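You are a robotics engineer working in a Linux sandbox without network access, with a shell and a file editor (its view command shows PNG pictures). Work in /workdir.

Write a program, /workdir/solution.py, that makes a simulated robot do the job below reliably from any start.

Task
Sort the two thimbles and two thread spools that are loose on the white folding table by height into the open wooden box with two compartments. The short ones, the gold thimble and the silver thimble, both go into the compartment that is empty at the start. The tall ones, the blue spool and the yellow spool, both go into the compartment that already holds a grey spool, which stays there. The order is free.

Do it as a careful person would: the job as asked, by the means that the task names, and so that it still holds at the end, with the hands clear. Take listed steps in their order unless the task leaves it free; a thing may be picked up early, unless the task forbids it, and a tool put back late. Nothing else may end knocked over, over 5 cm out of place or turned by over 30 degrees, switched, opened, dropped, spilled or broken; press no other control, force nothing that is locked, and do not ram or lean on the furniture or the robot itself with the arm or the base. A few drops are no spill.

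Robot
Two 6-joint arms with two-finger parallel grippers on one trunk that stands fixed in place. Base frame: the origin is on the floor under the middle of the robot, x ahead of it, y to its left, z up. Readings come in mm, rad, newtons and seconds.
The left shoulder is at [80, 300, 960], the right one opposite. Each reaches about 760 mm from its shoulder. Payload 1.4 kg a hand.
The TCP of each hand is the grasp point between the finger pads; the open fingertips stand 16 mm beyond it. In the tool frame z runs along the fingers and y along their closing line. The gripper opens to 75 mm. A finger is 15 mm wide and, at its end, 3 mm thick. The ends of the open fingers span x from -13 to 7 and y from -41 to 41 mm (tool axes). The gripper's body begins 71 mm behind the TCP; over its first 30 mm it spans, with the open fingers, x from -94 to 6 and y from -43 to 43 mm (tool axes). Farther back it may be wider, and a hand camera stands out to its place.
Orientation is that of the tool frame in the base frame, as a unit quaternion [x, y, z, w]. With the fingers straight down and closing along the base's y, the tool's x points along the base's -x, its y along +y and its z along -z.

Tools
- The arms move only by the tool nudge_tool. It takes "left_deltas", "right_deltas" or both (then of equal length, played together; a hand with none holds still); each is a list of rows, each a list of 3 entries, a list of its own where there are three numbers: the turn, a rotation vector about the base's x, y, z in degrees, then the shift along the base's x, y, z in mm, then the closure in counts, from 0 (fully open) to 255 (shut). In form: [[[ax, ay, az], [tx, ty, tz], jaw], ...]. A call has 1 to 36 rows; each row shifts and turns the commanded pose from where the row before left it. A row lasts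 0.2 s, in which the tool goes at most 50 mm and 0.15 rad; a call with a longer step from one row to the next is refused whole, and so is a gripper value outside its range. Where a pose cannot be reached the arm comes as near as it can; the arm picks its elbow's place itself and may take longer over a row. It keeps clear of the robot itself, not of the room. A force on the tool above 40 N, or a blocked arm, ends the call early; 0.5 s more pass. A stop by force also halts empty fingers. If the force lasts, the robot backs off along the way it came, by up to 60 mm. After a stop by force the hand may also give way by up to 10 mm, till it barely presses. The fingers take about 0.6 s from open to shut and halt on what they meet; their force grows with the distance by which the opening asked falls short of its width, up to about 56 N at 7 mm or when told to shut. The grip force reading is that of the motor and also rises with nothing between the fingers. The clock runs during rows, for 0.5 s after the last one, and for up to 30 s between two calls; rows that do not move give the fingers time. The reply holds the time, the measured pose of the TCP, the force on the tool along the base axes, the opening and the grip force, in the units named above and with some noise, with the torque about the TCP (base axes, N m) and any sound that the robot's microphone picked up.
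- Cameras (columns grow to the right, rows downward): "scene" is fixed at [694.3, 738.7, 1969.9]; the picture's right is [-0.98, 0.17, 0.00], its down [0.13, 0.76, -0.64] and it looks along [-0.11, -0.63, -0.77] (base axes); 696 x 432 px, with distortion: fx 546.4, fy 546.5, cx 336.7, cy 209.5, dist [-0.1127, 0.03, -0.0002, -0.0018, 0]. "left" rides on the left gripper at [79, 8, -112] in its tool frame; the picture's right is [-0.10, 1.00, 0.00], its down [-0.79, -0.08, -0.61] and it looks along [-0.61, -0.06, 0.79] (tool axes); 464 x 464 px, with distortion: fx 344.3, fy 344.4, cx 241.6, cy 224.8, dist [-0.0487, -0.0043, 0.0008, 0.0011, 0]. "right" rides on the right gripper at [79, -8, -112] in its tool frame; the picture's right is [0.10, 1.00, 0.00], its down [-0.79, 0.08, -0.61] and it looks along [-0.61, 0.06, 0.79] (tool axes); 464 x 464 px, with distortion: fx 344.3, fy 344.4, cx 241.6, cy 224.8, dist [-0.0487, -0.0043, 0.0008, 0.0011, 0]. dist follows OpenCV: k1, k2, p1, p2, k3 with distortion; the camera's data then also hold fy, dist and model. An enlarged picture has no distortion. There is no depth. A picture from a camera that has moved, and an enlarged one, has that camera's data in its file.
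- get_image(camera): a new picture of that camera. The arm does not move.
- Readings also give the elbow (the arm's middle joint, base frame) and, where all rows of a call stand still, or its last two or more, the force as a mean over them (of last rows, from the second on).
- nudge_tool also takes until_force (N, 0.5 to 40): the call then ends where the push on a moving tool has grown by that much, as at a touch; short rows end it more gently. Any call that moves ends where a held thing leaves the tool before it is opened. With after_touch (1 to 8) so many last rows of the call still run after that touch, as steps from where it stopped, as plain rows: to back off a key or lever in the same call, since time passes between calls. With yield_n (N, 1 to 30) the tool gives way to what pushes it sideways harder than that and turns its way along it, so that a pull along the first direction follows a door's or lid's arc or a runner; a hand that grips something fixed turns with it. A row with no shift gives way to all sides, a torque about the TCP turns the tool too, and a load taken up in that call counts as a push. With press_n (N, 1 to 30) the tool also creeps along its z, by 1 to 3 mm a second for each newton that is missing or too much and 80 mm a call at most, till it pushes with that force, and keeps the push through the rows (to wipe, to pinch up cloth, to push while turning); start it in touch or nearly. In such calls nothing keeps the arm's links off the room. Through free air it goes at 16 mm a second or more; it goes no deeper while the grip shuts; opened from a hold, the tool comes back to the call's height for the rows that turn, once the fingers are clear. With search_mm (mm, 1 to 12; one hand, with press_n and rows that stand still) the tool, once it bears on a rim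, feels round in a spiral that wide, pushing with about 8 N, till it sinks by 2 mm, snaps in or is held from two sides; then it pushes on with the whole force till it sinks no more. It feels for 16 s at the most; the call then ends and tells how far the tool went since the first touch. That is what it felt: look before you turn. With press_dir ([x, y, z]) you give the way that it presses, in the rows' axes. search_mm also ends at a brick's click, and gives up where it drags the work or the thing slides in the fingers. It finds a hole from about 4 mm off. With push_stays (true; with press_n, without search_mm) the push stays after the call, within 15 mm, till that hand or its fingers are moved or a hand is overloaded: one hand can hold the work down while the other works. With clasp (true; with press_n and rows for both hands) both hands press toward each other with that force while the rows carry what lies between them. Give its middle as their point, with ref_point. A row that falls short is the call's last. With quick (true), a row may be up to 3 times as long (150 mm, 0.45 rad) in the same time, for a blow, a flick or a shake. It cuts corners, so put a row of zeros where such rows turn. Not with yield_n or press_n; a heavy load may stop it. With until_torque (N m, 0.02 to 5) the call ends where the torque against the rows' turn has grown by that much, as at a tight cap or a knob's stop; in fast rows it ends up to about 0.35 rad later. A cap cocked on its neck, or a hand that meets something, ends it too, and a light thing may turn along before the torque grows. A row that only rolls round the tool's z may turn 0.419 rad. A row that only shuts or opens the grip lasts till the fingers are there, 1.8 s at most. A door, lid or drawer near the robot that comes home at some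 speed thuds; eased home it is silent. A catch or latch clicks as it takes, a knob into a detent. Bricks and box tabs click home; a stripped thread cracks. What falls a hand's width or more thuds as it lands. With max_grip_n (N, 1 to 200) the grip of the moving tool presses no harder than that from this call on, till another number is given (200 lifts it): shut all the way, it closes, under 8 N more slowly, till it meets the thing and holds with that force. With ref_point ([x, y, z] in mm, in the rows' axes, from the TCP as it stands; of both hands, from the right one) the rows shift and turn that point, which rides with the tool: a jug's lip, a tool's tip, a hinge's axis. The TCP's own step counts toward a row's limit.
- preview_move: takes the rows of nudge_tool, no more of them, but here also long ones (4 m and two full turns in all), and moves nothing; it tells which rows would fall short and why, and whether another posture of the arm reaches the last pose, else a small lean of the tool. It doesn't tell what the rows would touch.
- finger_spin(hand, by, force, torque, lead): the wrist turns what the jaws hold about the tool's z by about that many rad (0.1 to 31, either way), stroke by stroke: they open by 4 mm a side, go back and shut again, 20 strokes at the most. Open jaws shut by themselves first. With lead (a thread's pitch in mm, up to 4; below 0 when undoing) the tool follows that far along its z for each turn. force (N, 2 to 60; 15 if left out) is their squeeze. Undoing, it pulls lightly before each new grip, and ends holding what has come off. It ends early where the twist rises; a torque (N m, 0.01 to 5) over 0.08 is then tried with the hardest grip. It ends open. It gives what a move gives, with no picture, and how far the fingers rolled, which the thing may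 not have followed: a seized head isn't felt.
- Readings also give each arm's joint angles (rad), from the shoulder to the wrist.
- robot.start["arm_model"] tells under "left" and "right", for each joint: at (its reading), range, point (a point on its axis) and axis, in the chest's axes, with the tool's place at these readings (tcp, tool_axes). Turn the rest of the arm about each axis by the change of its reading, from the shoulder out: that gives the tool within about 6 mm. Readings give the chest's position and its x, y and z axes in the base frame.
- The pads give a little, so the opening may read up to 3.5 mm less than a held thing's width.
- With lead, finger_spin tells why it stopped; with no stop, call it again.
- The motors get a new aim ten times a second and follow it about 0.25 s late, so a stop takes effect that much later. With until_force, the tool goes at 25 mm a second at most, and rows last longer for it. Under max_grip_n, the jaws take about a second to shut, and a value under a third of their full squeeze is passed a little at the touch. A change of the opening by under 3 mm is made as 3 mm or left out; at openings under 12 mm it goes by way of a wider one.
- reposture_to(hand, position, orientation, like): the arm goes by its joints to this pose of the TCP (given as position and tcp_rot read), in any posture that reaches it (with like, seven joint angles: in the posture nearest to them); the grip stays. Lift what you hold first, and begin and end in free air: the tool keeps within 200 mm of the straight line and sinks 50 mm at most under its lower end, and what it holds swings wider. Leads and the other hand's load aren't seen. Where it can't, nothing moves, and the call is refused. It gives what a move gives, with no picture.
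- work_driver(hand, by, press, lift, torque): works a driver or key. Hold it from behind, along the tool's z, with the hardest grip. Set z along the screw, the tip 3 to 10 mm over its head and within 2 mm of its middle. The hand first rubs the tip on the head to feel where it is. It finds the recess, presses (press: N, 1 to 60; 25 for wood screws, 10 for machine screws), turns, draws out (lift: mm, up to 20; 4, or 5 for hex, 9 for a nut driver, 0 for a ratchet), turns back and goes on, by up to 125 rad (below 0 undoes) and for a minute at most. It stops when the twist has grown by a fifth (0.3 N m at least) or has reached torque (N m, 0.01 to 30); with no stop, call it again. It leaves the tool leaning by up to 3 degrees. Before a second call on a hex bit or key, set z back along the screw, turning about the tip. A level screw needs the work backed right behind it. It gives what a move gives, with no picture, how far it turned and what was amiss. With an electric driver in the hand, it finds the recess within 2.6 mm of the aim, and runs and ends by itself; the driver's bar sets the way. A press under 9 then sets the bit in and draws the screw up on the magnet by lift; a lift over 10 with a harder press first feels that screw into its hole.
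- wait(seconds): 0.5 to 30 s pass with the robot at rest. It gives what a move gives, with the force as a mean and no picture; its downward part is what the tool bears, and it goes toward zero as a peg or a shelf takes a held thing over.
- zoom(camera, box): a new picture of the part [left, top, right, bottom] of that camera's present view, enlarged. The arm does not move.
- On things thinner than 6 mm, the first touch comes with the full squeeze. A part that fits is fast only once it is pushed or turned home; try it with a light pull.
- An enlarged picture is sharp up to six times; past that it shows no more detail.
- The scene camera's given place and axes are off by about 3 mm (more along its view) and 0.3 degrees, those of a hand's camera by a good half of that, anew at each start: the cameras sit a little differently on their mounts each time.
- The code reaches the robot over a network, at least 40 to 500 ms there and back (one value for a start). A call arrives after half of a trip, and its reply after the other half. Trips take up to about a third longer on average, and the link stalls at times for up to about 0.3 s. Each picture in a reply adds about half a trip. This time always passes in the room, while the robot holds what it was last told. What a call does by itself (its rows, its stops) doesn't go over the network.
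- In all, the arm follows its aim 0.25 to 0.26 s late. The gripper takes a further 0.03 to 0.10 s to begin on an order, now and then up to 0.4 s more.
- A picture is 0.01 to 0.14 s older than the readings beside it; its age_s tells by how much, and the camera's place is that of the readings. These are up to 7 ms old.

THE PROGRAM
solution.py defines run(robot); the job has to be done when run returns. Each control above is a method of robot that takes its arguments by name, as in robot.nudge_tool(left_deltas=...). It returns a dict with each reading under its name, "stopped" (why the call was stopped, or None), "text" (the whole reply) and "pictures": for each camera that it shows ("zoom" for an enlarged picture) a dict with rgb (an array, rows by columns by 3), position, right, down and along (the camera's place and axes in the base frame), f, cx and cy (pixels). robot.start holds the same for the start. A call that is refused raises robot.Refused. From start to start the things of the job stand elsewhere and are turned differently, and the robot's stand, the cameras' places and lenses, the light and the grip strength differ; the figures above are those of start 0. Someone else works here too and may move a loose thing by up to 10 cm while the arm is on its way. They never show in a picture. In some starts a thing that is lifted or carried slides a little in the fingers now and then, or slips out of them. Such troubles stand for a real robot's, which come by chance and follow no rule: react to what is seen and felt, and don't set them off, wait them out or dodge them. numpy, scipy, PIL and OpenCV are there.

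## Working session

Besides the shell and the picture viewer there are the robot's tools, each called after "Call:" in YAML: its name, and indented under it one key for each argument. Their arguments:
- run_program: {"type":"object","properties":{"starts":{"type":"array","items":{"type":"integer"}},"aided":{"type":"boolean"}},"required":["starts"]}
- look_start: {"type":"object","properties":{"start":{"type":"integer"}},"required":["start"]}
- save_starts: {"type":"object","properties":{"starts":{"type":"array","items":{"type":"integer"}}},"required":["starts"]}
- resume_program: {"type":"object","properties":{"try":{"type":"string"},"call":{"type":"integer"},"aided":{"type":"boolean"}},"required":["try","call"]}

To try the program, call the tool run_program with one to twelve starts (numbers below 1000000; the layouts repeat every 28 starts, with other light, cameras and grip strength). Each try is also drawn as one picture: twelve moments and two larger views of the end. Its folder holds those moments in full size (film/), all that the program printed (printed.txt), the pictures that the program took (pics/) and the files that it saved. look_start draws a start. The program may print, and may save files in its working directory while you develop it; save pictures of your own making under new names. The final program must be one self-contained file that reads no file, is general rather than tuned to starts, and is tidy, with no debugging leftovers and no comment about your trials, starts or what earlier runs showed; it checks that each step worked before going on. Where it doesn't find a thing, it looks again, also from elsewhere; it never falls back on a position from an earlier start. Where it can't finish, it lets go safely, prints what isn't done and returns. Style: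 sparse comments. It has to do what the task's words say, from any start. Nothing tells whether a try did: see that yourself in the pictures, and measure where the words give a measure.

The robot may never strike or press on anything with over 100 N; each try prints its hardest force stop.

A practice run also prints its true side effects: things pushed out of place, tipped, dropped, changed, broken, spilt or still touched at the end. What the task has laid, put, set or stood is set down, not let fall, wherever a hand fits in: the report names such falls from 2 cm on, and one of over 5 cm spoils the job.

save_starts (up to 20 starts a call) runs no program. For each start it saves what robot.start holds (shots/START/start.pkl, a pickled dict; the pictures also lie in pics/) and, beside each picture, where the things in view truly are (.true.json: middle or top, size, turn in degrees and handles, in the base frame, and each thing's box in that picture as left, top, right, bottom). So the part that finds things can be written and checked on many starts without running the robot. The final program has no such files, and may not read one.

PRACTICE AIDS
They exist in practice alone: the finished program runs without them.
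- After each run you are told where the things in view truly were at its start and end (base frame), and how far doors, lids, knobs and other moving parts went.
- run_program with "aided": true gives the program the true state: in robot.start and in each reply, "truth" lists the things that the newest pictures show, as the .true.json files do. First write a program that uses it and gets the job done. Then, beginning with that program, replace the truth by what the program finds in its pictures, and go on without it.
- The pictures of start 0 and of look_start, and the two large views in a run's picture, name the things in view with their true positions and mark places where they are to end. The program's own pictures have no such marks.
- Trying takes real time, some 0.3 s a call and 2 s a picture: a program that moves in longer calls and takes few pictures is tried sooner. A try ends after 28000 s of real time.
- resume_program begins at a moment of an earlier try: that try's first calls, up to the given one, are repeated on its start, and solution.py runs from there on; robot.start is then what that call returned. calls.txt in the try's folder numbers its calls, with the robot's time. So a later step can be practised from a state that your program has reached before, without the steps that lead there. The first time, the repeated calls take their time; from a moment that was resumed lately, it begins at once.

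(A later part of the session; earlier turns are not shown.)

View /workdir/m0.png

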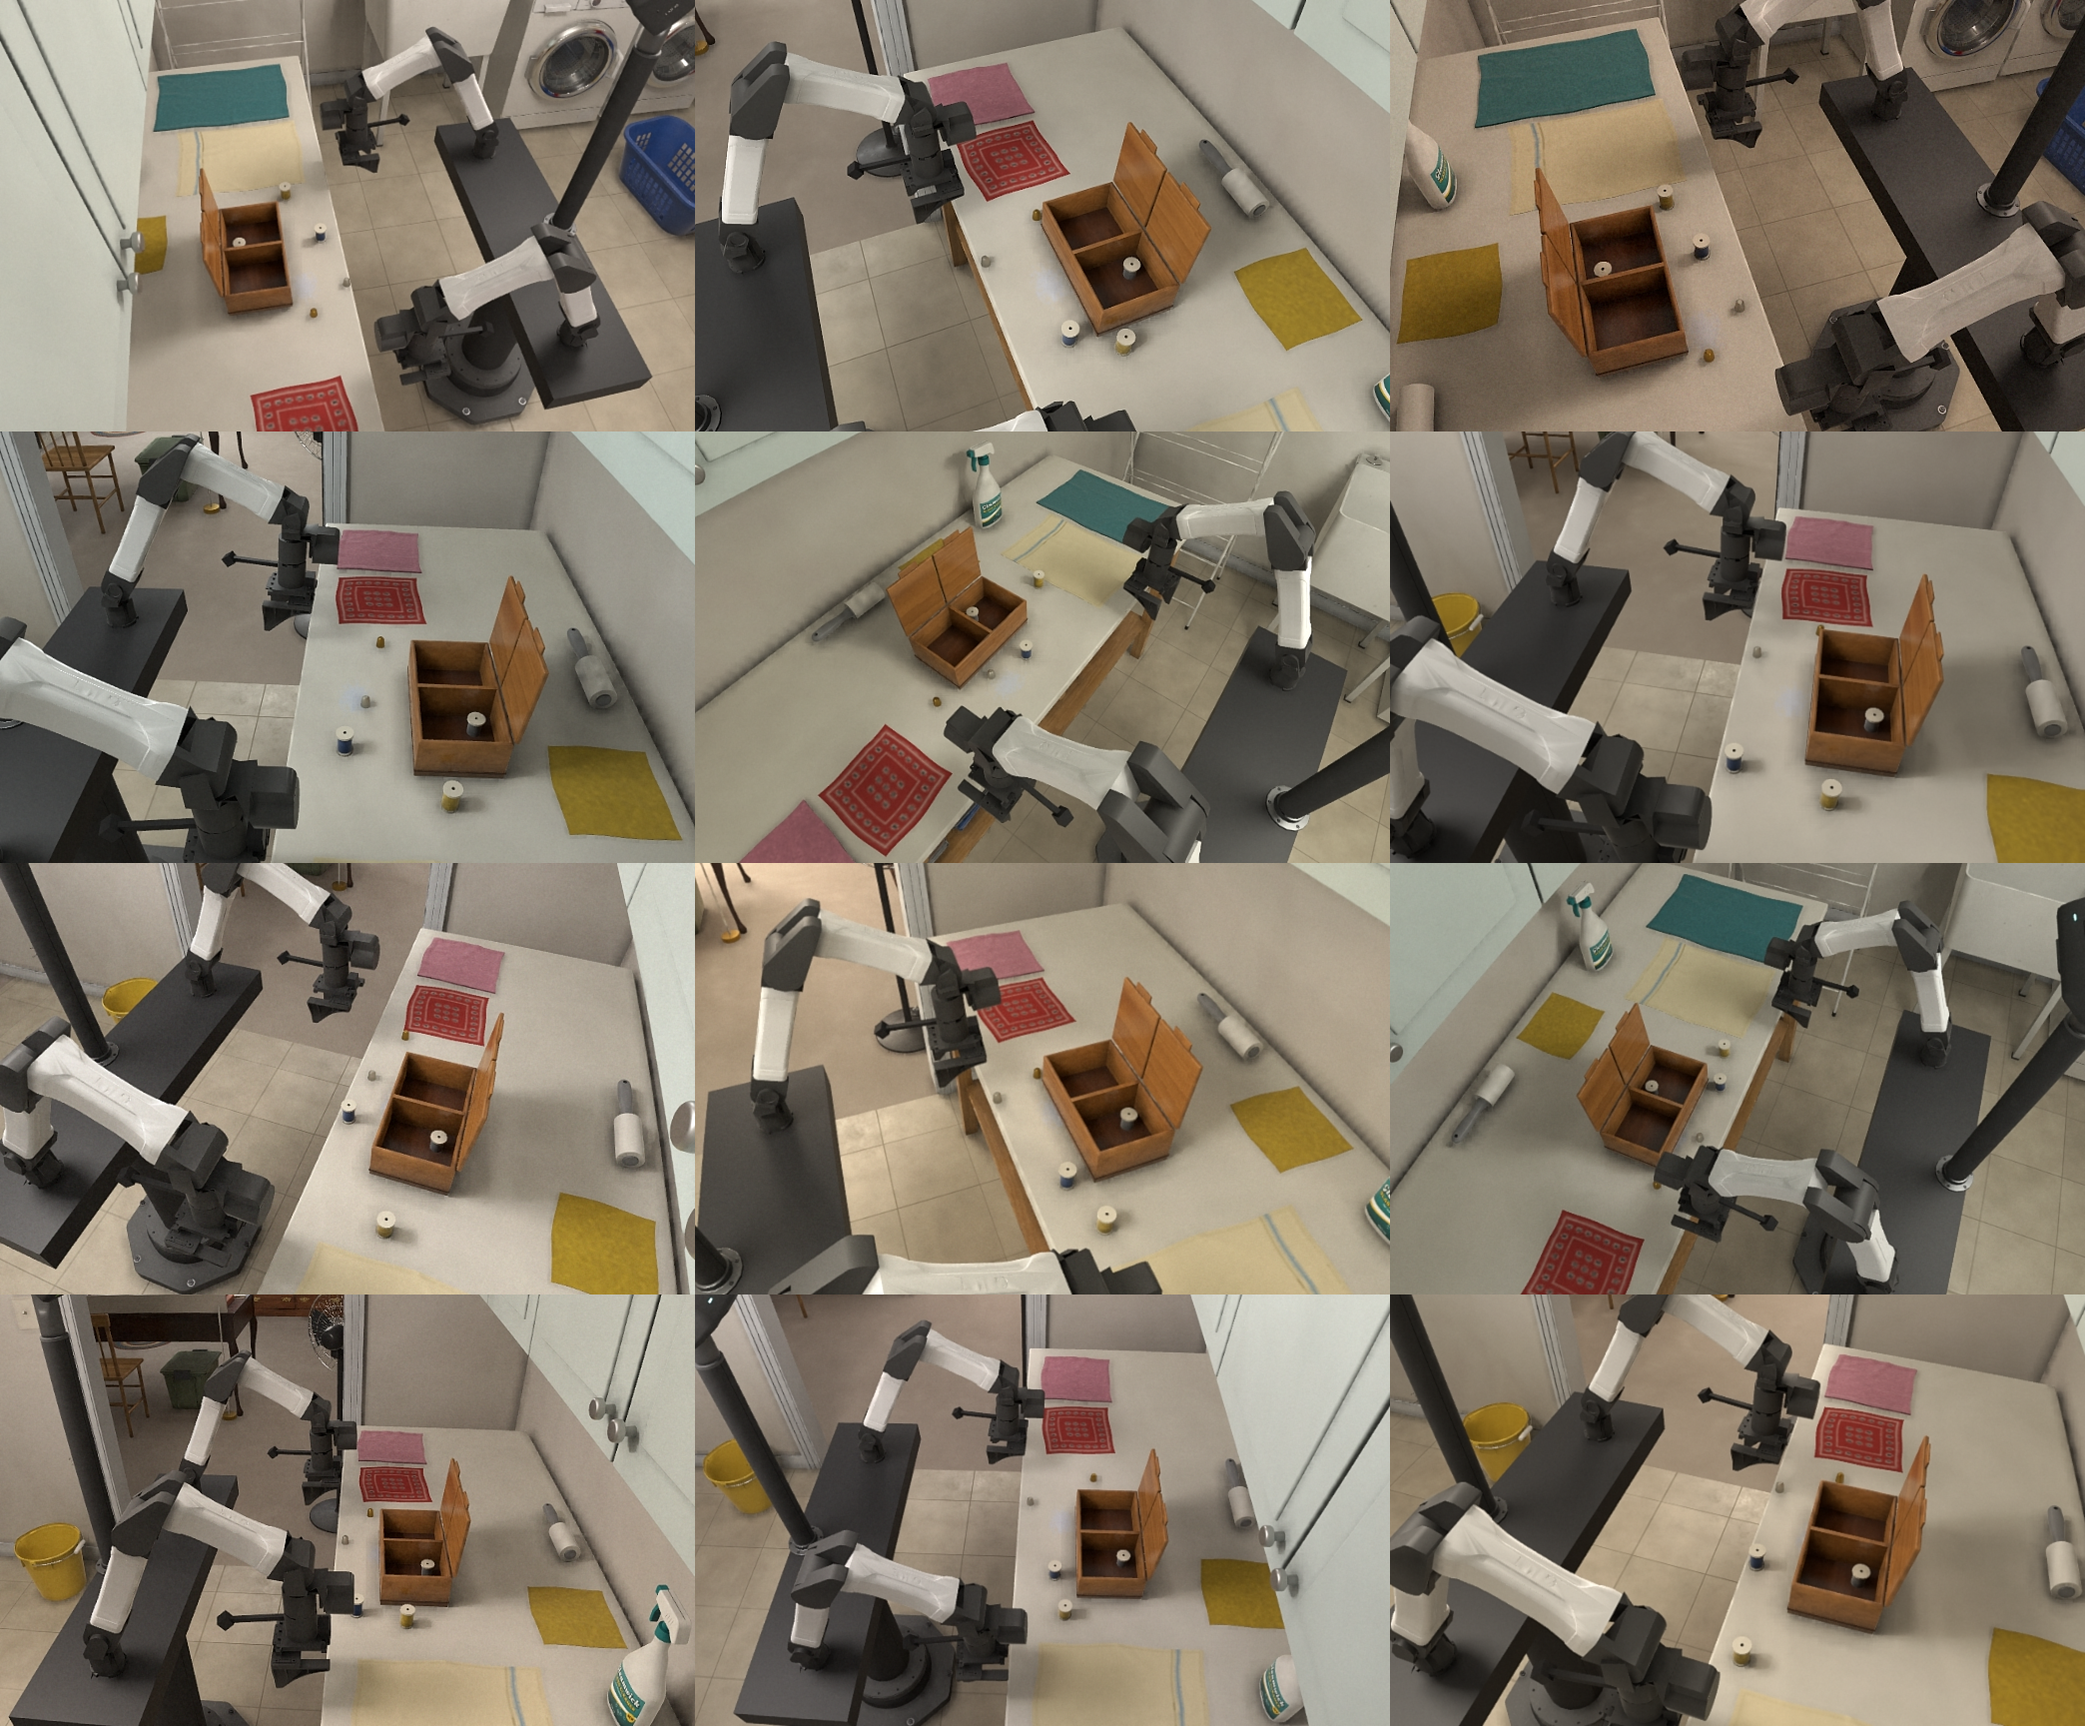

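```bash
cd /workdir; python3 -c "
from PIL import Image
import pickle
W=Image.new('RGB',(696*3,432*4))
for i,s in enumerate([13,15,17,18,19,21,22,23,25,27,28,32]):
    d=pickle.load(open(f'shots/{s}/start.pkl','rb'))
    W.paste(Image.fromarray(d['pictures']['scene']['rgb']),(696*(i%3),432*(i//3)))
W.save('m0.png')
for s in range(40):
    d=pickle.load(open(f'shots/{s}/start.pkl','rb'))
    p=d['pictures']
    print(s,d['chest position'],d['right_position'],d['left_tcp_rot'],p['scene']['f'],p['scene']['rgb'].shape,p['left']['f'],p['left']['rgb'].shape,p['left']['position']-d['left_position'],p['left']['along'],p['scene']['model'])
"; cat shots/21/pics/000_scene.true.json
```

```text
0 [-0.0, -0.2, 960.1] [397.5, -301.2, 884.3] [0.001, 1.0, 0.003, 0.001] 546.4 (432, 696, 3) 344.3 (464, 464, 3) [-78.3   7.7 112.9] [ 0.6115 -0.0563 -0.7893] radial
1 [0.0, 0.0, 960.1] [397.9, -296.8, 884.2] [0.005, 1.0, -0.004, 0.001] 546.4 (432, 696, 3) 344.3 (464, 464, 3) [-77.9   9.9 112.8] [ 0.6087 -0.0738 -0.7899] radial
2 [-0.1, -0.1, 960.0] [393.6, -302.3, 884.7] [0.004, 1.0, -0.002, 0.002] 546.4 (432, 696, 3) 344.3 (464, 464, 3) [-78.3   9.2 112.6] [ 0.6119 -0.0696 -0.788 ] radial
3 [-0.1, -0.0, 960.0] [397.4, -297.7, 884.0] [0.0, 1.0, -0.004, 0.004] 546.4 (432, 696, 3) 344.3 (464, 464, 3) [-78.9   9.  112.1] [ 0.6159 -0.0667 -0.785 ] radial
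4 [0.1, -0.0, 960.1] [398.0, -303.8, 884.2] [0.001, 1.0, 0.004, -0.01] 410.5 (432, 696, 3) 344.3 (464, 464, 3) [-75.8   7.6 114.4] [ 0.5928 -0.0537 -0.8035] radial
5 [-0.0, -0.0, 959.8] [400.8, -297.3, 888.8] [0.005, 1.0, 0.004, 0.003] 546.0 (432, 696, 3) 344.3 (464, 464, 3) [-78.4   7.7 112.6] [ 0.6127 -0.0606 -0.788 ] radial
6 [-0.2, 0.0, 960.1] [398.1, -303.4, 883.7] [0.005, 1.0, -0.003, -0.006] 483.2 (432, 696, 3) 344.3 (464, 464, 3) [-76.5   9.4 113.8] [ 0.5991 -0.0689 -0.7977] radial
7 [-0.2, -0.0, 960.0] [393.4, -302.7, 884.0] [0.006, 1.0, 0.005, -0.007] 540.2 (432, 696, 3) 344.3 (464, 464, 3) [-76.7   8.2 114.2] [ 0.5983 -0.0594 -0.7991] radial
8 [0.1, 0.1, 960.2] [394.5, -300.4, 885.2] [0.004, 1.0, 0.003, -0.005] 546.4 (432, 696, 3) 344.3 (464, 464, 3) [-76.7   8.3 114. ] [ 0.5994 -0.0611 -0.7981] radial
9 [-0.1, 0.2, 960.1] [397.2, -299.8, 885.2] [0.004, 1.0, 0.004, -0.008] 546.4 (432, 696, 3) 344.3 (464, 464, 3) [-76.1   7.8 114.3] [ 0.5968 -0.057  -0.8003] radial
10 [-0.1, 0.1, 960.0] [393.7, -302.6, 884.9] [0.0, 1.0, 0.004, 0.004] 546.4 (432, 696, 3) 344.3 (464, 464, 3) [-79.2   7.2 112.2] [ 0.6138 -0.0542 -0.7876] radial
11 [0.1, -0.0, 960.0] [397.2, -303.6, 884.3] [0.003, 1.0, 0.003, 0.004] 546.4 (432, 696, 3) 344.3 (464, 464, 3) [-78.8   8.  112. ] [ 0.6156 -0.0607 -0.7857] radial
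12 [0.1, -0.1, 959.9] [395.4, -303.0, 884.4] [0.005, 1.0, -0.003, 0.002] 546.4 (432, 696, 3) 344.3 (464, 464, 3) [-78.2   9.8 112.4] [ 0.6113 -0.0727 -0.788 ] radial
13 [-0.1, -0.0, 960.1] [397.3, -302.7, 884.4] [0.003, 1.0, -0.004, -0.006] 504.5 (432, 696, 3) 344.3 (464, 464, 3) [-76.6   9.4 113.7] [ 0.5992 -0.0693 -0.7976] radial
14 [0.1, -0.0, 959.9] [397.3, -300.7, 884.4] [0.002, 1.0, 0.004, 0.003] 546.4 (432, 696, 3) 344.3 (464, 464, 3) [-78.6   7.5 112.2] [ 0.6128 -0.0546 -0.7883] radial
15 [0.1, 0.1, 960.0] [397.2, -299.8, 885.3] [0.005, 1.0, 0.003, -0.004] 544.9 (432, 696, 3) 344.3 (464, 464, 3) [-76.7   8.1 113.6] [ 0.6031 -0.0621 -0.7953] radial
16 [0.1, -0.0, 960.2] [396.4, -302.2, 883.9] [0.001, 1.0, -0.003, 0.001] 480.6 (432, 696, 3) 344.3 (464, 464, 3) [-78.3   9.  112.6] [ 0.6123 -0.0669 -0.7878] radial
17 [-0.1, -0.1, 960.0] [396.6, -299.6, 883.8] [0.004, 1.0, 0.004, -0.005] 478.4 (432, 696, 3) 344.3 (464, 464, 3) [-76.8   7.6 113.9] [ 0.6004 -0.0601 -0.7975] radial
18 [0.1, -0.1, 959.9] [397.1, -302.2, 884.1] [0.001, 1.0, 0.003, 0.003] 505.8 (432, 696, 3) 344.3 (464, 464, 3) [-78.5   7.6 112.3] [ 0.6135 -0.0562 -0.7877] radial
19 [0.0, -0.1, 959.7] [397.0, -303.1, 884.1] [0.003, 1.0, -0.004, 0.004] 502.4 (432, 696, 3) 344.3 (464, 464, 3) [-78.9   9.5 112.1] [ 0.6147 -0.0705 -0.7856] radial
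20 [-0.0, 0.1, 960.1] [396.6, -301.7, 884.2] [0.002, 1.0, -0.004, -0.007] 546.4 (432, 696, 3) 344.3 (464, 464, 3) [-76.7   8.8 114. ] [ 0.5993 -0.0658 -0.7977] radial
21 [-0.0, -0.2, 960.0] [396.4, -299.6, 884.0] [-0.001, 1.0, 0.01, 0.001] 378.9 (432, 696, 3) 344.3 (464, 464, 3) [-78.    5.5 113. ] [ 0.6112 -0.0437 -0.7903] radial
22 [-0.0, -0.1, 960.0] [397.4, -299.5, 883.5] [0.005, 1.0, 0.003, 0.002] 546.4 (432, 696, 3) 344.3 (464, 464, 3) [-78.3   8.2 112.5] [ 0.6104 -0.0599 -0.7898] radial
23 [-0.2, -0.1, 960.1] [396.9, -300.7, 884.6] [0.001, 1.0, 0.004, 0.0] 503.4 (432, 696, 3) 344.3 (464, 464, 3) [-77.9   7.5 112.8] [ 0.6101 -0.0554 -0.7904] radial
24 [0.0, 0.0, 960.0] [398.0, -301.3, 884.5] [0.006, 1.0, -0.004, 0.003] 546.4 (432, 696, 3) 344.3 (464, 464, 3) [-78.9   9.8 112.4] [ 0.6126 -0.0716 -0.7871] radial
25 [-0.1, 0.1, 959.8] [397.8, -302.9, 884.4] [0.005, 1.0, 0.006, 0.004] 506.4 (432, 696, 3) 344.3 (464, 464, 3) [-79.    7.4 112.1] [ 0.6155 -0.0564 -0.7861] radial
26 [-0.0, -0.0, 960.0] [397.7, -298.0, 883.5] [0.004, 1.0, 0.001, 0.002] 518.6 (432, 696, 3) 344.3 (464, 464, 3) [-78.3   8.4 112.7] [ 0.6104 -0.0645 -0.7894] radial
27 [-0.1, -0.1, 960.0] [399.2, -297.3, 884.3] [0.005, 1.0, 0.003, 0.004] 450.5 (432, 696, 3) 344.3 (464, 464, 3) [-79.1   8.1 111.8] [ 0.6154 -0.0604 -0.7859] radial
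28 [0.2, 0.1, 960.1] [397.5, -302.8, 884.3] [-0.001, 1.0, -0.004, 0.001] 514.5 (432, 696, 3) 344.3 (464, 464, 3) [-78.3   8.6 112.8] [ 0.6105 -0.0644 -0.7894] radial
29 [0.0, 0.0, 960.0] [397.7, -302.0, 884.2] [0.0, 1.0, -0.004, 0.001] 546.4 (432, 696, 3) 344.3 (464, 464, 3) [-78.2   8.8 112.4] [ 0.6094 -0.066  -0.7901] radial
30 [-0.0, -0.2, 959.9] [393.4, -300.0, 884.4] [0.004, 1.0, -0.003, 0.003] 546.4 (432, 696, 3) 344.3 (464, 464, 3) [-78.6   9.4 112.6] [ 0.6123 -0.0703 -0.7874] radial
31 [0.2, -0.1, 960.2] [397.1, -303.0, 884.2] [0.0, 1.0, 0.003, 0.003] 422.9 (432, 696, 3) 344.3 (464, 464, 3) [-78.9   7.2 112.2] [ 0.6138 -0.0534 -0.7877] radial
32 [-0.0, 0.1, 960.2] [398.5, -299.9, 885.6] [0.005, 1.0, 0.003, -0.007] 493.3 (432, 696, 3) 344.3 (464, 464, 3) [-76.6   8.2 113.8] [ 0.5975 -0.0642 -0.7992] radial
33 [0.1, 0.1, 960.2] [400.2, -300.9, 888.3] [0.005, 1.0, -0.003, 0.003] 546.4 (432, 696, 3) 344.3 (464, 464, 3) [-78.6   9.5 112.6] [ 0.6125 -0.071  -0.7872] radial
34 [-0.0, -0.1, 960.0] [398.3, -299.0, 883.8] [0.005, 1.0, -0.003, -0.007] 517.9 (432, 696, 3) 344.3 (464, 464, 3) [-76.4   9.1 113.8] [ 0.5952 -0.0706 -0.8004] radial
35 [0.0, 0.1, 960.0] [393.5, -303.0, 884.3] [0.004, 1.0, 0.003, -0.007] 542.2 (432, 696, 3) 344.3 (464, 464, 3) [-76.3   8.  114.1] [ 0.5971 -0.0633 -0.7996] radial
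36 [-0.0, 0.1, 960.0] [396.0, -298.0, 884.1] [0.0, 1.0, 0.003, -0.005] 492.5 (432, 696, 3) 344.3 (464, 464, 3) [-76.8   7.4 113.7] [ 0.6017 -0.0567 -0.7967] radial
37 [-0.1, 0.0, 960.0] [396.8, -297.2, 884.1] [0.002, 1.0, -0.003, -0.005] 546.4 (432, 696, 3) 344.3 (464, 464, 3) [-77.    9.1 113.6] [ 0.6014 -0.0688 -0.7959] radial
38 [-0.0, 0.0, 960.0] [393.7, -302.8, 884.7] [0.002, 1.0, -0.003, 0.002] 539.3 (432, 696, 3) 344.3 (464, 464, 3) [-78.6   8.9 112.4] [ 0.6131 -0.067  -0.7872] radial
39 [-0.0, -0.1, 959.9] [397.4, -296.6, 884.2] [0.005, 1.0, 0.002, 0.004] 525.5 (432, 696, 3) 344.3 (464, 464, 3) [-78.9   8.3 112.2] [ 0.614  -0.0612 -0.7869] radial
{"time_s": 0.0, "things": [{"name": "thimble", "centre": [709.0, 370.0, 851.0], "size": [19.0, 19.0, 22.0], "yaw": -132.0, "tilt": 0, "foot_top_z": [840.0, 862.0], "box": [227, 231, 234, 240]}, {"name": "thread spool", "centre": [506.0, 30.0, 862.0], "size": [31.0, 29.0, 44.0], "yaw": -93.0, "tilt": 0, "foot_top_z": [840.0, 884.0], "box": [354, 186, 365, 202]}, {"name": "thread spool", "centre": [657.0, -81.0, 862.0], "size": [31.0, 29.0, 44.0], "yaw": 61.0, "tilt": 0, "foot_top_z": [840.0, 884.0], "box": [335, 156, 344, 172]}, {"name": "pillow slip", "centre": [717.0, -320.0, 841.0], "corners": [[541.0, -187.0, 841.0], [538.0, -450.0, 843.0], [901.0, -459.0, 841.0], [903.0, -196.0, 841.0]], "top_z": 843.0, "own_corners": [[901.0, -459.0, 841.0], [903.0, -196.0, 841.0], [541.0, -187.0, 841.0], [538.0, -450.0, 843.0]], "lies_open": 1.0, "box": [304, 114, 411, 166]}, {"name": "folding table odd sock drawer", "centre": [685.0, -450.0, 734.0], "handles": [[499.0, -450.0, 750.0]], "moves": "slides", "axis": [-1.0, 0.0, 0.0], "now": 0.0, "shut_open": [0.0, 320.0], "box": [409, 154, 427, 172]}, {"name": "bandanna", "centre": [635.0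, 492.0, 841.0], "corners": [[534.0, 583.0, 841.0], [545.0, 386.0, 841.0], [743.0, 397.0, 841.0], [732.0, 594.0, 841.0]], "top_z": 843.0, "own_corners": [[743.0, 397.0, 841.0], [732.0, 594.0, 841.0], [534.0, 583.0, 841.0], [545.0, 386.0, 841.0]], "lies_open": 1.0, "box": [157, 238, 253, 323]}, {"name": "washcloth", "centre": [636.0, 732.0, 843.0], "corners": [[527.0, 624.0, 844.0], [747.0, 618.0, 843.0], [752.0, 836.0, 843.0], [533.0, 842.0, 843.0]], "top_z": 846.0, "own_corners": [[747.0, 618.0, 843.0], [752.0, 836.0, 843.0], [533.0, 842.0, 843.0], [527.0, 624.0, 844.0]], "lies_open": 1.0, "box": [56, 285, 205, 421]}, {"name": "folding table clothespin drawer", "centre": [685.0, 550.0, 734.0], "handles": [[499.0, 550.0, 750.0]], "moves": "slides", "axis": [-1.0, 0.0, 0.0], "now": 0.0, "shut_open": [0.0, 320.0], "box": [154, 319, 259, 425]}]}
```

View /workdir/m0.png

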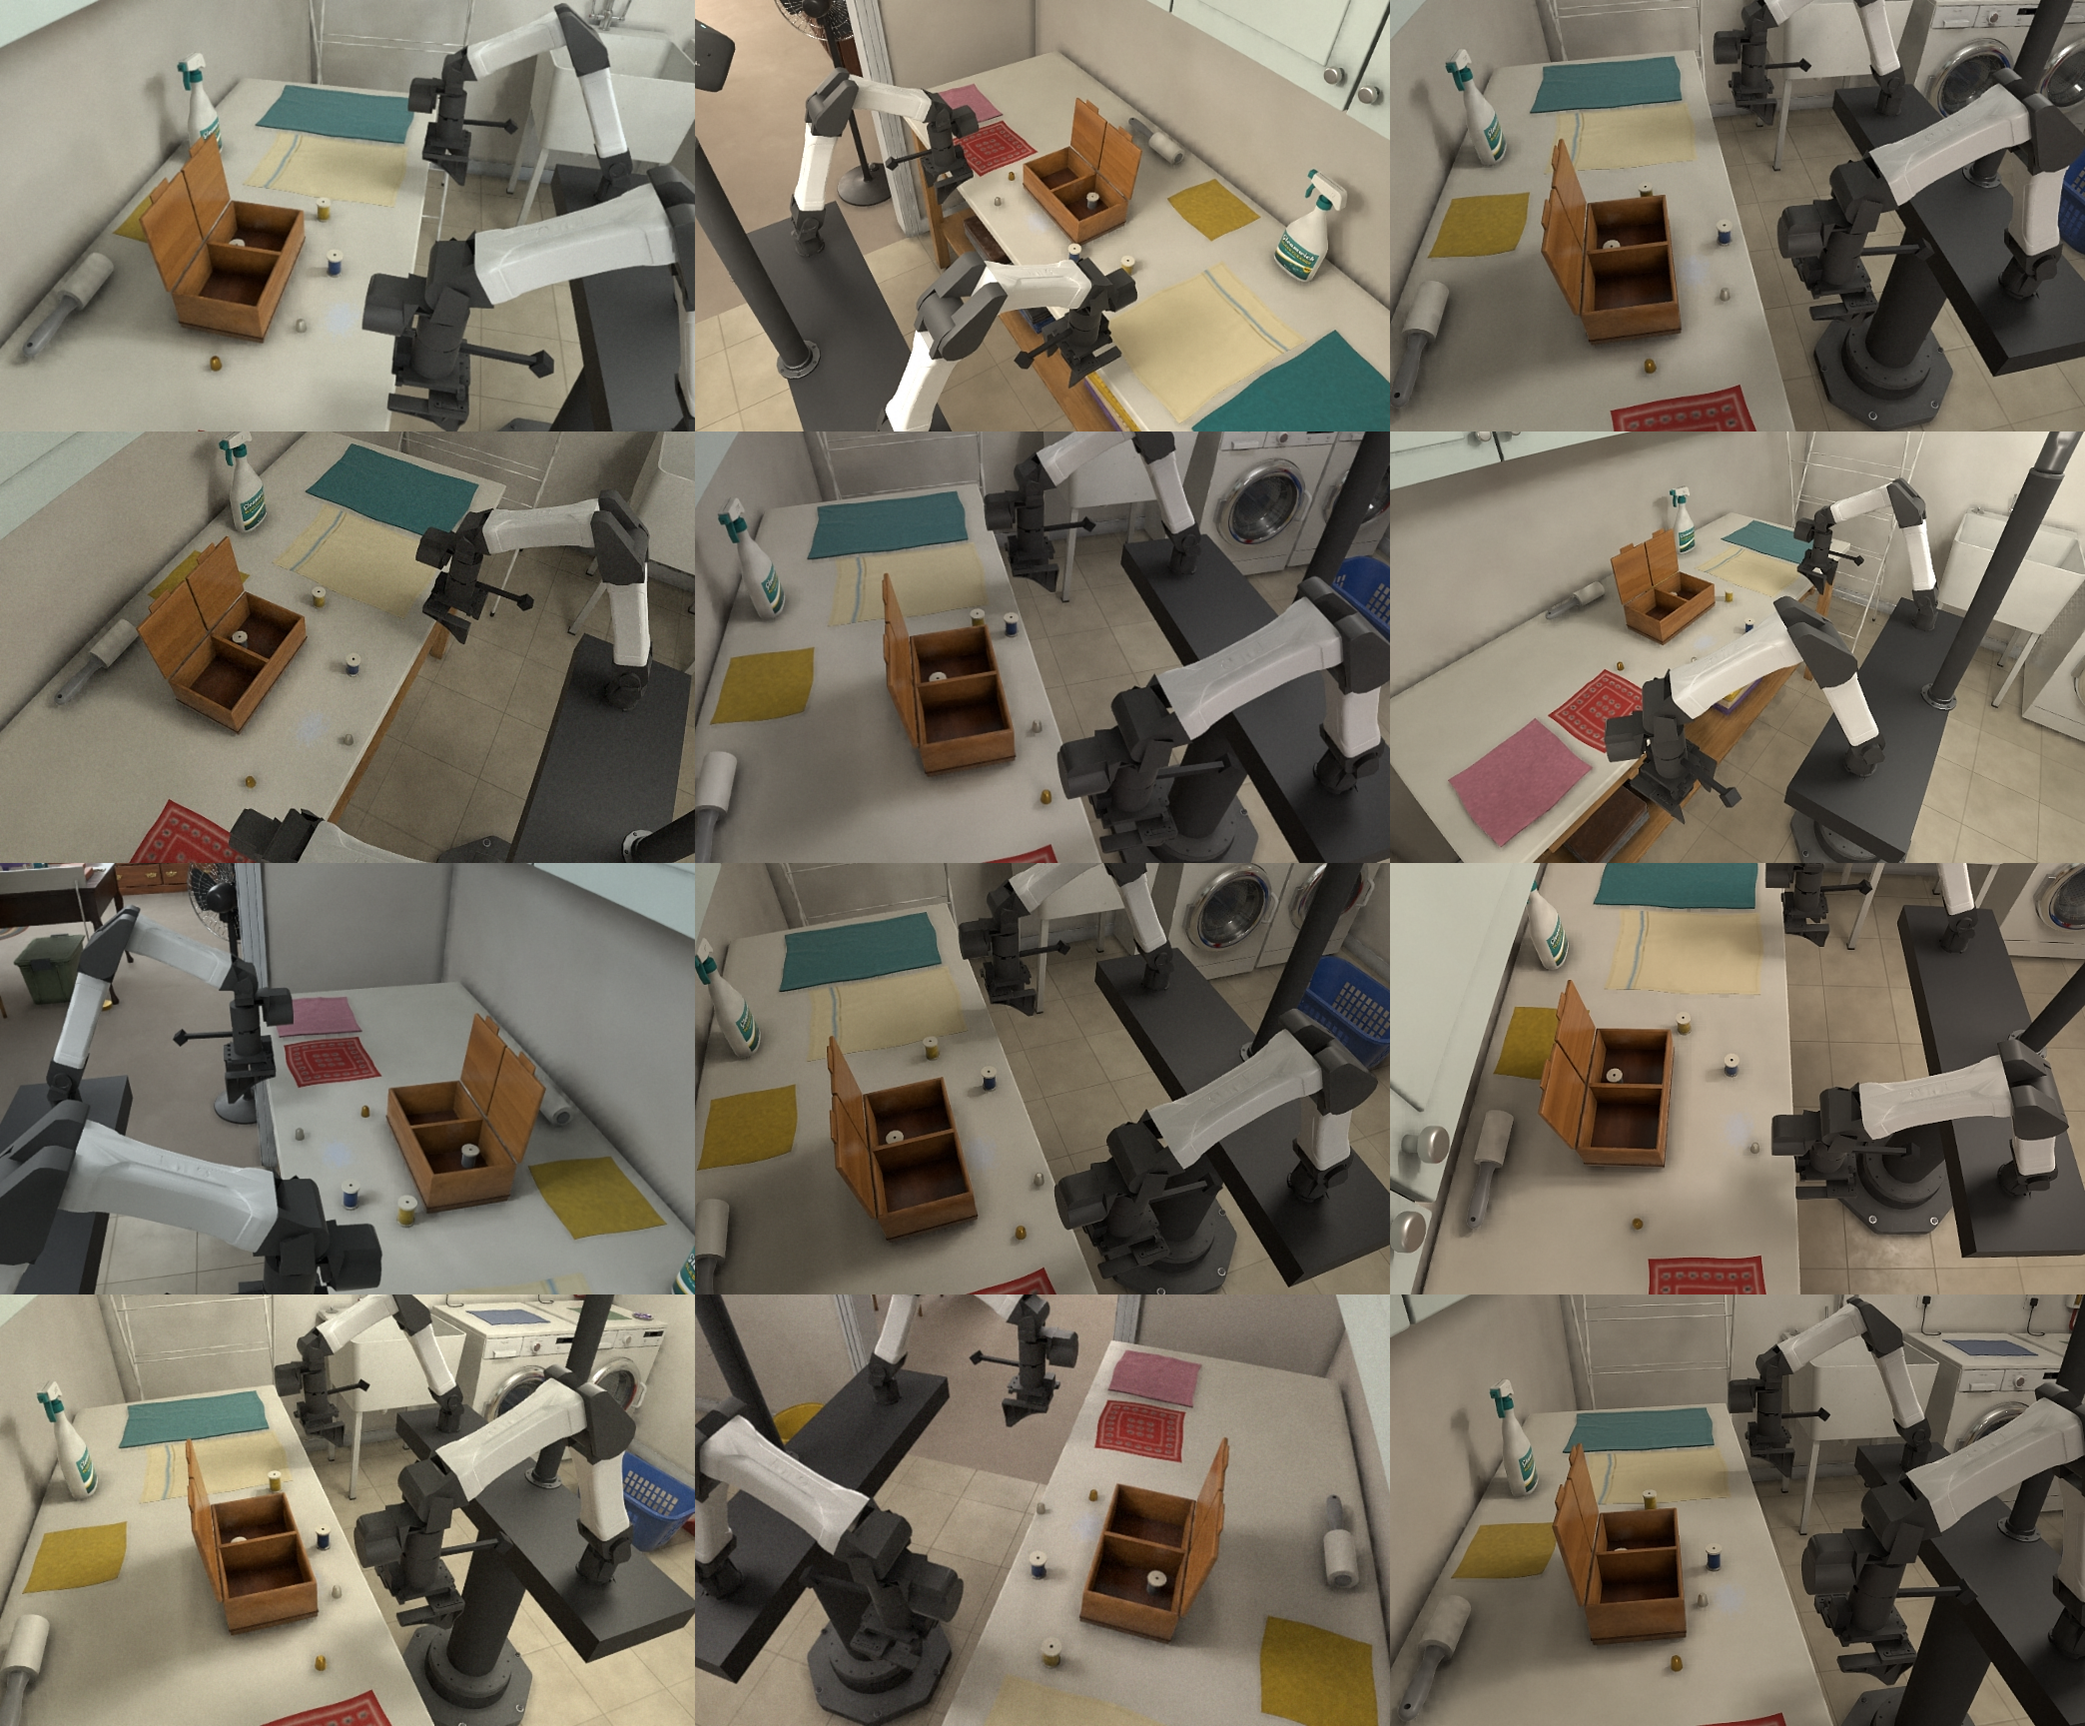

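```bash
cd /workdir; mkdir -p dev; cat > dev/kin.py <<'E'
import numpy as np, pickle, json
from scipy.spatial.transform import Rotation as Rot
from scipy.optimize import least_squares
def rodr(a,t):
    a=np.asarray(a,float); n=np.linalg.norm(a)
    if n<1e-9: return np.eye(3)
    return Rot.from_rotvec(a/n*t).as_matrix()
class Arm:
    def __init__(s,m,chest=(0,0,960)):
        s.at=np.array(m['at']); s.rng=np.array(m['range']); s.pt=np.array(m['point'])+chest; s.ax=np.array(m['axis'])
        s.tcp=np.array(m['tcp'])+chest; s.R=np.array(m['tool_axes']).T
    def fk(s,q,links=False):
        R=np.eye(3); t=np.zeros(3); L=[]
        for i in range(7):
            L.append(R@s.pt[i]+t)
            Ri=rodr(s.ax[i],q[i]-s.at[i])
            t=t+R@(s.pt[i]-Ri@s.pt[i]); R=R@Ri
        if links: return R@s.tcp+t,R@s.R,L
        return R@s.tcp+t,R@s.R
    def ik(s,p,R,q0=None):
        idx=[0,1,3,4,5,6]
        q=s.at.copy() if q0 is None else np.array(q0)
        def f(x):
            q[idx]=x; pp,RR=s.fk(q)
            return np.r_[pp-p,200*Rot.from_matrix(RR@R.T).as_rotvec()]
        r=least_squares(f,np.clip(q[idx],s.rng[idx,0]+1e-3,s.rng[idx,1]-1e-3),bounds=(s.rng[idx,0],s.rng[idx,1]))
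        q[idx]=r.x
        return q.copy(),np.linalg.norm(r.fun)
R0=np.array([[-1,0,0],[0,1,0],[0,0,-1.]])
def ori(head,tilt,roll=0):
    return rodr([0,0,1],np.radians(head))@rodr([0,1,0],-np.radians(tilt))@R0@rodr([0,0,1],np.radians(roll))
E
cat > dev/t1.py <<'E'
from kin import *
d=pickle.load(open('../shots/0/start.pkl','rb'))
A=Arm(d['arm_model']['left'])
for th in range(0,95,10):
    lo,hi=300,900
    for _ in range(10):
        m=(lo+hi)/2
        q,e=A.ik(np.array([60+m,300,866]),ori(0,th))
        if e<0.5: lo=m;qq=q
        else: hi=m
    print(th,round(lo),qq.round(2))
for s in range(28):
    T={}
    for c in ('scene','left','right'):
        for x in json.load(open(f'../shots/{s}/pics/000_{c}.true.json'))['things']:
            T[x['name']+str(x.get('centre'))]=x
    o=[]
    for x in T.values():
        if x['name'] in('thimble','thread spool') and x['centre'][2]<865 or 'half' in x['name']:
            c=x.get('centre') or x['top']
            o.append('%s L%d R%d'%(x['name'][-9:],np.hypot(c[0]-60,c[1]-300),np.hypot(c[0]-60,c[1]+300)))
        if 'mending drawer' in x['name'] or x['name']=='mending box': o.append(x['name'][8:12]+str(x['centre'][:2]))
    print(s,' | '.join(sorted(o)))
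E
cd dev; python3 t1.py
```

```text
0 470 [-0.    1.2   0.    0.4   1.54  1.57  0.  ]
10 513 [-0.    1.28  0.    0.24  1.45  1.57  0.  ]
20 556 [-0.    1.28  0.    0.24  1.27  1.57  0.  ]
30 601 [-0.    1.3   0.    0.24  1.07  1.57  0.  ]
40 644 [-0.    1.34  0.    0.24  0.86  1.57  0.  ]
50 684 [-0.    1.39  0.    0.24  0.64  1.57  0.  ]
60 719 [-0.    1.45  0.    0.24  0.41  1.57  0.  ]
70 746 [-0.    1.51  0.    0.24  0.17  1.57  0.  ]
80 765 [-0.    1.59  0.    0.24 -0.08  1.57  0.  ]
90 775 [-0.    1.67  0.    0.24 -0.34  1.57  0.  ]
0 box[750.0, -31.0] | ead spool L647 R561 | ead spool L801 R592 | ight half L795 R719 | left half L739 R766 | tabl[735.0, -50.0] | thimble L535 R599 | thimble L595 R712
1 box[700.0, 48.0] | ead spool L634 R566 | ead spool L729 R625 | ight half L713 R700 | left half L667 R761 | tabl[685.0, -50.0] | thimble L462 R615 | thimble L574 R761
2 box[700.0, 3.0] | ead spool L607 R551 | ead spool L721 R545 | ight half L734 R683 | left half L681 R737 | tabl[685.0, 0.0] | thimble L512 R591 | thimble L554 R694
3 box[767.0, 50.0] | ead spool L611 R581 | ead spool L812 R705 | tabl[685.0, 0.0] | thimble L579 R807 | thimble L590 R668
4 box[744.0, 50.0] | ead spool L619 R626 | ead spool L838 R673 | ight half L752 R741 | left half L708 R799 | tabl[685.0, 0.0] | thimble L608 R704 | thimble L630 R825
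5 box[700.0, 91.0] | ead spool L576 R506 | ead spool L730 R638 | tabl[685.0, 0.0] | thimble L455 R680 | thimble L570 R830
6 box[707.0, 50.0] | ead spool L562 R595 | ead spool L794 R641 | ight half L719 R707 | thimble L526 R683 | thimble L546 R820
7 box[668.0, 100.0] | ead spool L578 R565 | ead spool L660 R545 | ight half L662 R694 | tabl[685.0, 50.0] | thimble L438 R675 | thimble L533 R770
8 box[648.0, 100.0] | ead spool L578 R552 | ead spool L661 R537 | ight half L644 R677 | left half L603 R749 | tabl[685.0, 50.0] | thimble L502 R632 | thimble L514 R763
9 box[662.0, 50.0] | ead spool L626 R511 | ead spool L727 R604 | tabl[685.0, 0.0] | thimble L468 R625 | thimble L505 R761
10 box[700.0, 8.0] | ead spool L628 R565 | ead spool L711 R553 | ight half L732 R684 | left half L679 R740 | tabl[685.0, 0.0] | thimble L469 R638 | thimble L618 R822
11 box[653.0, 100.0] | ead spool L503 R565 | ead spool L639 R494 | ight half L649 R681 | tabl[685.0, 50.0] | thimble L436 R709 | thimble L552 R836
12 box[700.0, 13.0] | ead spool L597 R529 | ead spool L728 R588 | ight half L729 R686 | left half L677 R742 | tabl[685.0, 0.0] | thimble L496 R654 | thimble L547 R772
13 box[777.0, 100.0] | ead spool L622 R658 | ead spool L750 R651 | tabl[685.0, 50.0] | thimble L601 R763 | thimble L701 R915
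14 box[700.0, -32.0] | ead spool L615 R563 | ead spool L791 R604 | tabl[685.0, -50.0] | thimble L459 R615 | thimble L626 R800
15 box[700.0, 105.0] | ead spool L642 R589 | ead spool L766 R637 | tabl[685.0, 0.0] | thimble L482 R699 | thimble L557 R807
16 box[646.0, 50.0] | ead spool L513 R551 | ead spool L751 R572 | ight half L664 R652 | tabl[685.0, 0.0] | thimble L501 R728 | thimble L524 R615
17 box[750.0, 150.0] | ead spool L554 R637 | ead spool L745 R698 | left half L695 R860 | thimble L537 R741 | thimble L670 R923
18 ead spool L660 R553 | ead spool L858 R675 | ight half L805 R756 | left half L756 R805 | tabl[685.0, -50.0] | thimble L521 R565 | thimble L578 R757
19 box[642.0, 0.0] | ead spool L660 R464 | ead spool L727 R524 | left half L628 R686 | tabl[685.0, -50.0] | thimble L482 R697 | thimble L508 R589
20 box[700.0, 138.0] | ead spool L554 R627 | ead spool L633 R571 | ight half L678 R741 | tabl[685.0, 50.0] | thimble L483 R713 | thimble L614 R898
21 ead spool L521 R554 | ead spool L708 R635 | thimble L652 R932
22 ead spool L622 R590 | ead spool L720 R644 | tabl[685.0, 0.0] | thimble L485 R654 | thimble L616 R795
23 box[700.0, 45.0] | ead spool L624 R510 | ead spool L779 R575 | ight half L715 R698 | left half L667 R759 | tabl[685.0, -50.0] | thimble L474 R622 | thimble L510 R725
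24 box[690.0, 0.0] | ead spool L646 R529 | ead spool L737 R551 | left half L672 R727 | tabl[735.0, -50.0] | thimble L534 R687 | thimble L558 R767
25 box[802.0, 150.0] | ead spool L592 R655 | ead spool L731 R700 | ight half L772 R836 | left half L746 R902 | tabl[685.0, 100.0] | thimble L499 R731 | thimble L712 R985
26 box[641.0, 50.0] | ead spool L573 R517 | ead spool L694 R534 | tabl[685.0, 0.0] | thimble L481 R677 | thimble L530 R791
27 box[662.0, 100.0] | ead spool L529 R592 | ead spool L700 R545 | tabl[685.0, 50.0] | thimble L493 R688 | thimble L548 R831
```

```bash
cd /workdir; cat > dev/base.py <<'E'
import numpy as np, pickle, time
from scipy.spatial.transform import Rotation as Rot
np.set_printoptions(precision=2,suppress=True,linewidth=160)
R0=np.array([[-1,0,0],[0,1,0],[0,0,-1.]])
def rv(v): return Rot.from_rotvec(np.radians(v)).as_matrix()
def ori(head,tilt,roll=0): return rv([0,0,head])@rv([0,-tilt,0])@R0@rv([0,0,roll])
LOG=[]
def keep(tag,r):
    LOG.append((tag,r)); return r
def dump(): pickle.dump(LOG,open('log.pkl','wb'))
def proj(c,P):
    d=np.asarray(P,float)-c['position']; z=d@c['along']; x=d@c['right']/z; y=d@c['down']/z
    k=c.get('dist')
    if k is not None:
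        r2=x*x+y*y; g=1+k[0]*r2+k[1]*r2*r2+k[4]*r2**3
        x,y=x*g+2*k[2]*x*y+k[3]*(r2+2*x*x),y*g+k[2]*(r2+2*y*y)+2*k[3]*x*y
    return np.stack([c['cx']+c['f']*x,c['cy']+c.get('fy',c['f'])*y],-1)
class H:
    def __init__(s,robot,side):
        s.r=robot;s.side=side;s.last=robot.start
        s.p,s.R=s.read();s.jaw=0
    def read(s,r=None):
        r=r or s.last
        return np.array(r[s.side+'_position']),Rot.from_quat(r[s.side+'_tcp_rot']).as_matrix()
    def go(s,p=None,R=None,jaw=None,step=30,hold=0,tag='go',**kw):
        p=s.p if p is None else np.array(p,float);R=s.R if R is None else R
        if jaw is not None: s.jaw=jaw
        w=Rot.from_matrix(R@s.R.T).as_rotvec();d=p-s.p
        n=int(max(1,np.ceil(np.linalg.norm(d)/step),np.ceil(np.linalg.norm(w)/0.12)))
        rows=[[list(np.degrees(w/n)),list(d/n),s.jaw]]*n+[[[0,0,0],[0,0,0],s.jaw]]*hold
        r=s.r.nudge_tool(**{s.side+'_deltas':rows},**kw); s.last=r; keep(tag,r)
        s.p,s.R=p,R
        pp,RR=s.read()
        print(tag,s.side,'cmd',p,'err',pp-p,np.degrees(Rot.from_matrix(RR@R.T).as_rotvec()),'F',r[s.side+'_ft_force'],'w',r[s.side+'_grip_width'],r[s.side+'_grip_force'],'t',r['t'],r['stopped'],list(r.get('pictures',{})))
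        if r['stopped']: s.p,s.R=pp,RR
        return r
def zoom_at(robot,P,mm,tag,cam=None,name='scene'):
    c=cam or robot.start['pictures']['scene']
    u=proj(c,P); h=mm*c['f']/((np.array(P)-c['position'])@c['along'])
    return keep(tag,robot.zoom(camera=name,box=[int(u[0]-h),int(u[1]-h),int(u[0]+h),int(u[1]+h)]))
E
cat dev/base.py > solution.py; cat >> solution.py <<'E'
def run(robot):
    keep('start',robot.start)
    c=robot.start['pictures']['scene']
    r=zoom_at(robot,[790,50,930],220,'box'); print(r['text']); print({k:(v.shape if k=='rgb' else v) for k,v in r['pictures']['zoom'].items()})
    zoom_at(robot,[609,82,851],90,'thimble')
    zoom_at(robot,[575,-30,862],90,'spool')
    L=H(robot,'left');Rr=H(robot,'right')
    r=L.go([400,300,1050]); print(r['text'])
    P=np.array([520,60,1100.])
    L.go(P,ori(0,20))
    v=P-c['position']; v/=np.linalg.norm(v)
    # tool y along the view
    y=v; z=np.array([0.7,0,-0.7]); z-=y*(z@y); z/=np.linalg.norm(z); x=np.cross(y,z)
    R=np.stack([x,y,z],1)
    L.go(P,R,hold=2)
    zoom_at(robot,P-70*z-10*x,130,'side')
    L.go(jaw=255,hold=4)
    zoom_at(robot,P-70*z-10*x,130,'side_shut')
    L.go(P,R@rv([0,0,90]),hold=2)
    zoom_at(robot,P-70*z,130,'top_shut')
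    L.go(jaw=0,hold=4)
    zoom_at(robot,P-70*z,130,'top')
    L.go(P,ori(-20,0),hold=2)
    L.go([560,100,1050],ori(-20,20),hold=2)
    L.go([600,100,1000],ori(-20,40),hold=2)
    L.go([540,105,920],ori(-20,30),hold=2)
    r=keep('z',robot.zoom(camera='left',box=[116,116,348,348])); print({k:(v.shape if k=='rgb' else v) for k,v in r['pictures']['zoom'].items()})
    print(r.get('truth'))
    r=keep('img',robot.get_image(camera='scene')); print(r['text'])
    print(robot.preview_move(left_deltas=[[[0,0,0],[300,0,0],0]])['text'])
    dump()
E
```

```text
(no output)
```

Call:
run_program:
  starts: [3]
  aided: true

```text
start 3: the program ran to its end; ended at 21 s after 20 calls; force stops 0; side effects: none; picture: runs/003_start3/film.png
truly, at the start (base frame, mm): thimble middle [638.0, 264.0, 851.0], turned 79.0 degrees; thread spool middle [575.0, -30.0, 862.0], turned 68.0 degrees; thimble middle [609.0, 82.0, 851.0], turned -91.0 degrees; thread spool middle [746.0, -136.0, 862.0], turned -147.0 degrees; bandanna middle [635.0, 442.0, 841.0], its own corners [[743.0, 347.0, 841.0], [732.0, 544.0, 841.0], [534.0, 533.0, 841.0], [545.0, 336.0, 841.0]], 100% lying open; pillow slip middle [717.0, -370.0, 841.0], its own corners [[901.0, -509.0, 841.0], [903.0, -246.0, 841.0], [541.0, -237.0, 841.0], [538.0, -500.0, 843.0]], 100% lying open; folding table clothespin drawer middle [685.0, 500.0, 734.0], slid to 0.0 (shut 0.0, open 320.0); folding table odd sock drawer middle [685.0, -500.0, 734.0], slid to 0.0 (shut 0.0, open 320.0); folding table mending drawer middle [685.0, 0.0, 734.0], slid to 0.0 (shut 0.0, open 320.0); mending box middle [767.0, 50.0, 882.0], turned -90.0 degrees
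truly, at the end (base frame, mm): thimble middle [638.0, 264.0, 851.0], turned 79.0 degrees; thread spool middle [575.0, -30.0, 862.0], turned 68.0 degrees; thimble middle [609.0, 82.0, 851.0], turned -91.0 degrees; thread spool middle [746.0, -136.0, 862.0], turned -147.0 degrees; bandanna middle [635.0, 442.0, 841.0], its own corners [[743.0, 347.0, 841.0], [732.0, 544.0, 841.0], [534.0, 533.0, 841.0], [545.0, 336.0, 841.0]], 100% lying open; folding table clothespin drawer middle [685.0, 500.0, 734.0], slid to 0.0 (shut 0.0, open 320.0); pillow slip middle [717.0, -370.0, 841.0], its own corners [[901.0, -509.0, 841.0], [903.0, -246.0, 841.0], [541.0, -237.0, 841.0], [538.0, -500.0, 843.0]], 100% lying open; folding table mending drawer middle [685.0, 0.0, 734.0], slid to 0.0 (shut 0.0, open 320.0); folding table odd sock drawer middle [685.0, -500.0, 734.0], slid to 0.0 (shut 0.0, open 320.0); mending box middle [767.0, 50.0, 882.0], turned -90.0 degrees; washcloth middle [636.0, 682.0, 843.0], its own corners [[747.0, 568.0, 843.0], [752.0, 786.0, 843.0], [533.0, 792.0, 843.0], [527.0, 574.0, 844.0]], 100% lying open; thread spool middle [800.0, 9.0, 868.0], turned -93.0 degrees
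truly, parts that move: folding table clothespin drawer slides from 0 (shut) to 320 (open) mm: 0 at the start, 0 to 0 on the way, 0 at the end; folding table odd sock drawer slides from 0 (shut) to 320 (open) mm: 0 at the start, 0 to 0 on the way, 0 at the end; folding table mending drawer slides from 0 (shut) to 320 (open) mm: 0 at the start, 0 to 0 on the way, 0 at the end; mending box left lid turns from 0 (shut) to 94 (open) degrees: 94 at the start, 94 to 94 on the way, 94 at the end

[{'name': 'thimble', 'centre': [638.0, 264.0, 851.0], 'size': [19.0, 19.0, 22.0], 'yaw': 79.0, 'tilt': 0, 'foot_top_z': [840.0, 862.0]}, {'name': 'thread spool', 'centre': [575.0, -30.0, 862.0], 'size': [31.0, 29.0, 44.0], 'yaw': 68.0, 'tilt': 0, 'foot_top_z': [840.0, 884.0]}, {'name': 'thimble', 'centre': [609.0, 82.0, 851.0], 'size': [19.0, 19.0, 22.0], 'yaw': -91.0, 'tilt': 0, 'foot_top_z': [840.0, 862.0]}, {'name': 'thread spool', 'centre': [746.0, -136.0, 862.0], 'size': [31.0, 29.0, 44.0], 'yaw': -147.0, 'tilt': 0, 'foot_top_z': [840.0, 884.0]}, {'name': 'bandanna', 'centre': [635.0, 442.0, 841.0], 'corners': [[534.0, 533.0, 841.0], [545.0, 336.0, 841.0], [743.0, 347.0, 841.0], [732.0, 544.0, 841.0]], 'top_z': 843.0, 'own_corners': [[743.0, 347.0, 841.0], [732.0, 544.0, 841.0], [534.0, 533.0, 841.0], [545.0, 336.0, 841.0]], 'lies_open': 1.0}, {'name': 'folding table clothespin drawer', 'centre': [685.0, 500.0, 734.0], 'handles': [[499.0, 500.0, 750.0]], 'moves': 'slides', 'axis': [-1.0, 0.0, 0.0], 'now': 0.0, 'shut_open': [0.0, 320.0]}, {'name': 'pillow slip', 'centre': [717.0, -370.0, 841.0], 'corners': [[541.0, -237.0, 841.0], [538.0, -500.0, 843.0], [901.0, -509.0, 841.0], [903.0, -246.0, 841.0]], 'top_z': 843.0, 'own_corners': [[901.0, -509.0, 841.0], [903.0, -246.0, 841.0],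 [541.0, -237.0, 841.0], [538.0, -500.0, 843.0]], 'lies_open': 1.0}, {'name': 'folding table mending drawer', 'centre': [685.0, 0.0, 734.0], 'handles': [[499.0, 0.0, 750.0]], 'moves': 'slides', 'axis': [-1.0, 0.0, 0.0], 'now': 0.0, 'shut_open': [0.0, 320.0]}, {'name': 'folding table odd sock drawer', 'centre': [685.0, -500.0, 734.0], 'handles': [[499.0, -500.0, 750.0]], 'moves': 'slides', 'axis': [-1.0, 0.0, 0.0], 'now': 0.0, 'shut_open': [0.0, 320.0]}, {'name': 'mending box', 'centre': [767.0, 50.0, 882.0], 'size': [260.0, 150.0, 85.0], 'yaw': -90.0, 'tilt': 0, 'foot_top_z': [840.0, 925.0]}, {'name': 'washcloth', 'centre': [636.0, 682.0, 843.0], 'corners': [[527.0, 574.0, 844.0], [747.0, 568.0, 843.0], [752.0, 786.0, 843.0], [533.0, 792.0, 843.0]], 'top_z': 846.0, 'own_corners': [[747.0, 568.0, 843.0], [752.0, 786.0, 843.0], [533.0, 792.0, 843.0], [527.0, 574.0, 844.0]], 'lies_open': 1.0}, {'name': 'thread spool', 'centre': [800.0, 9.0, 868.0], 'size': [31.0, 29.0, 44.0], 'yaw': -93.0, 'tilt': 0, 'foot_top_z': [846.0, 890.0]}]
taken
left hand would fall short: row 1 (row 1: the arm is stretched; short by 56.0 mm and 0.0 rad; no clear posture reaches the last pose from here)
```

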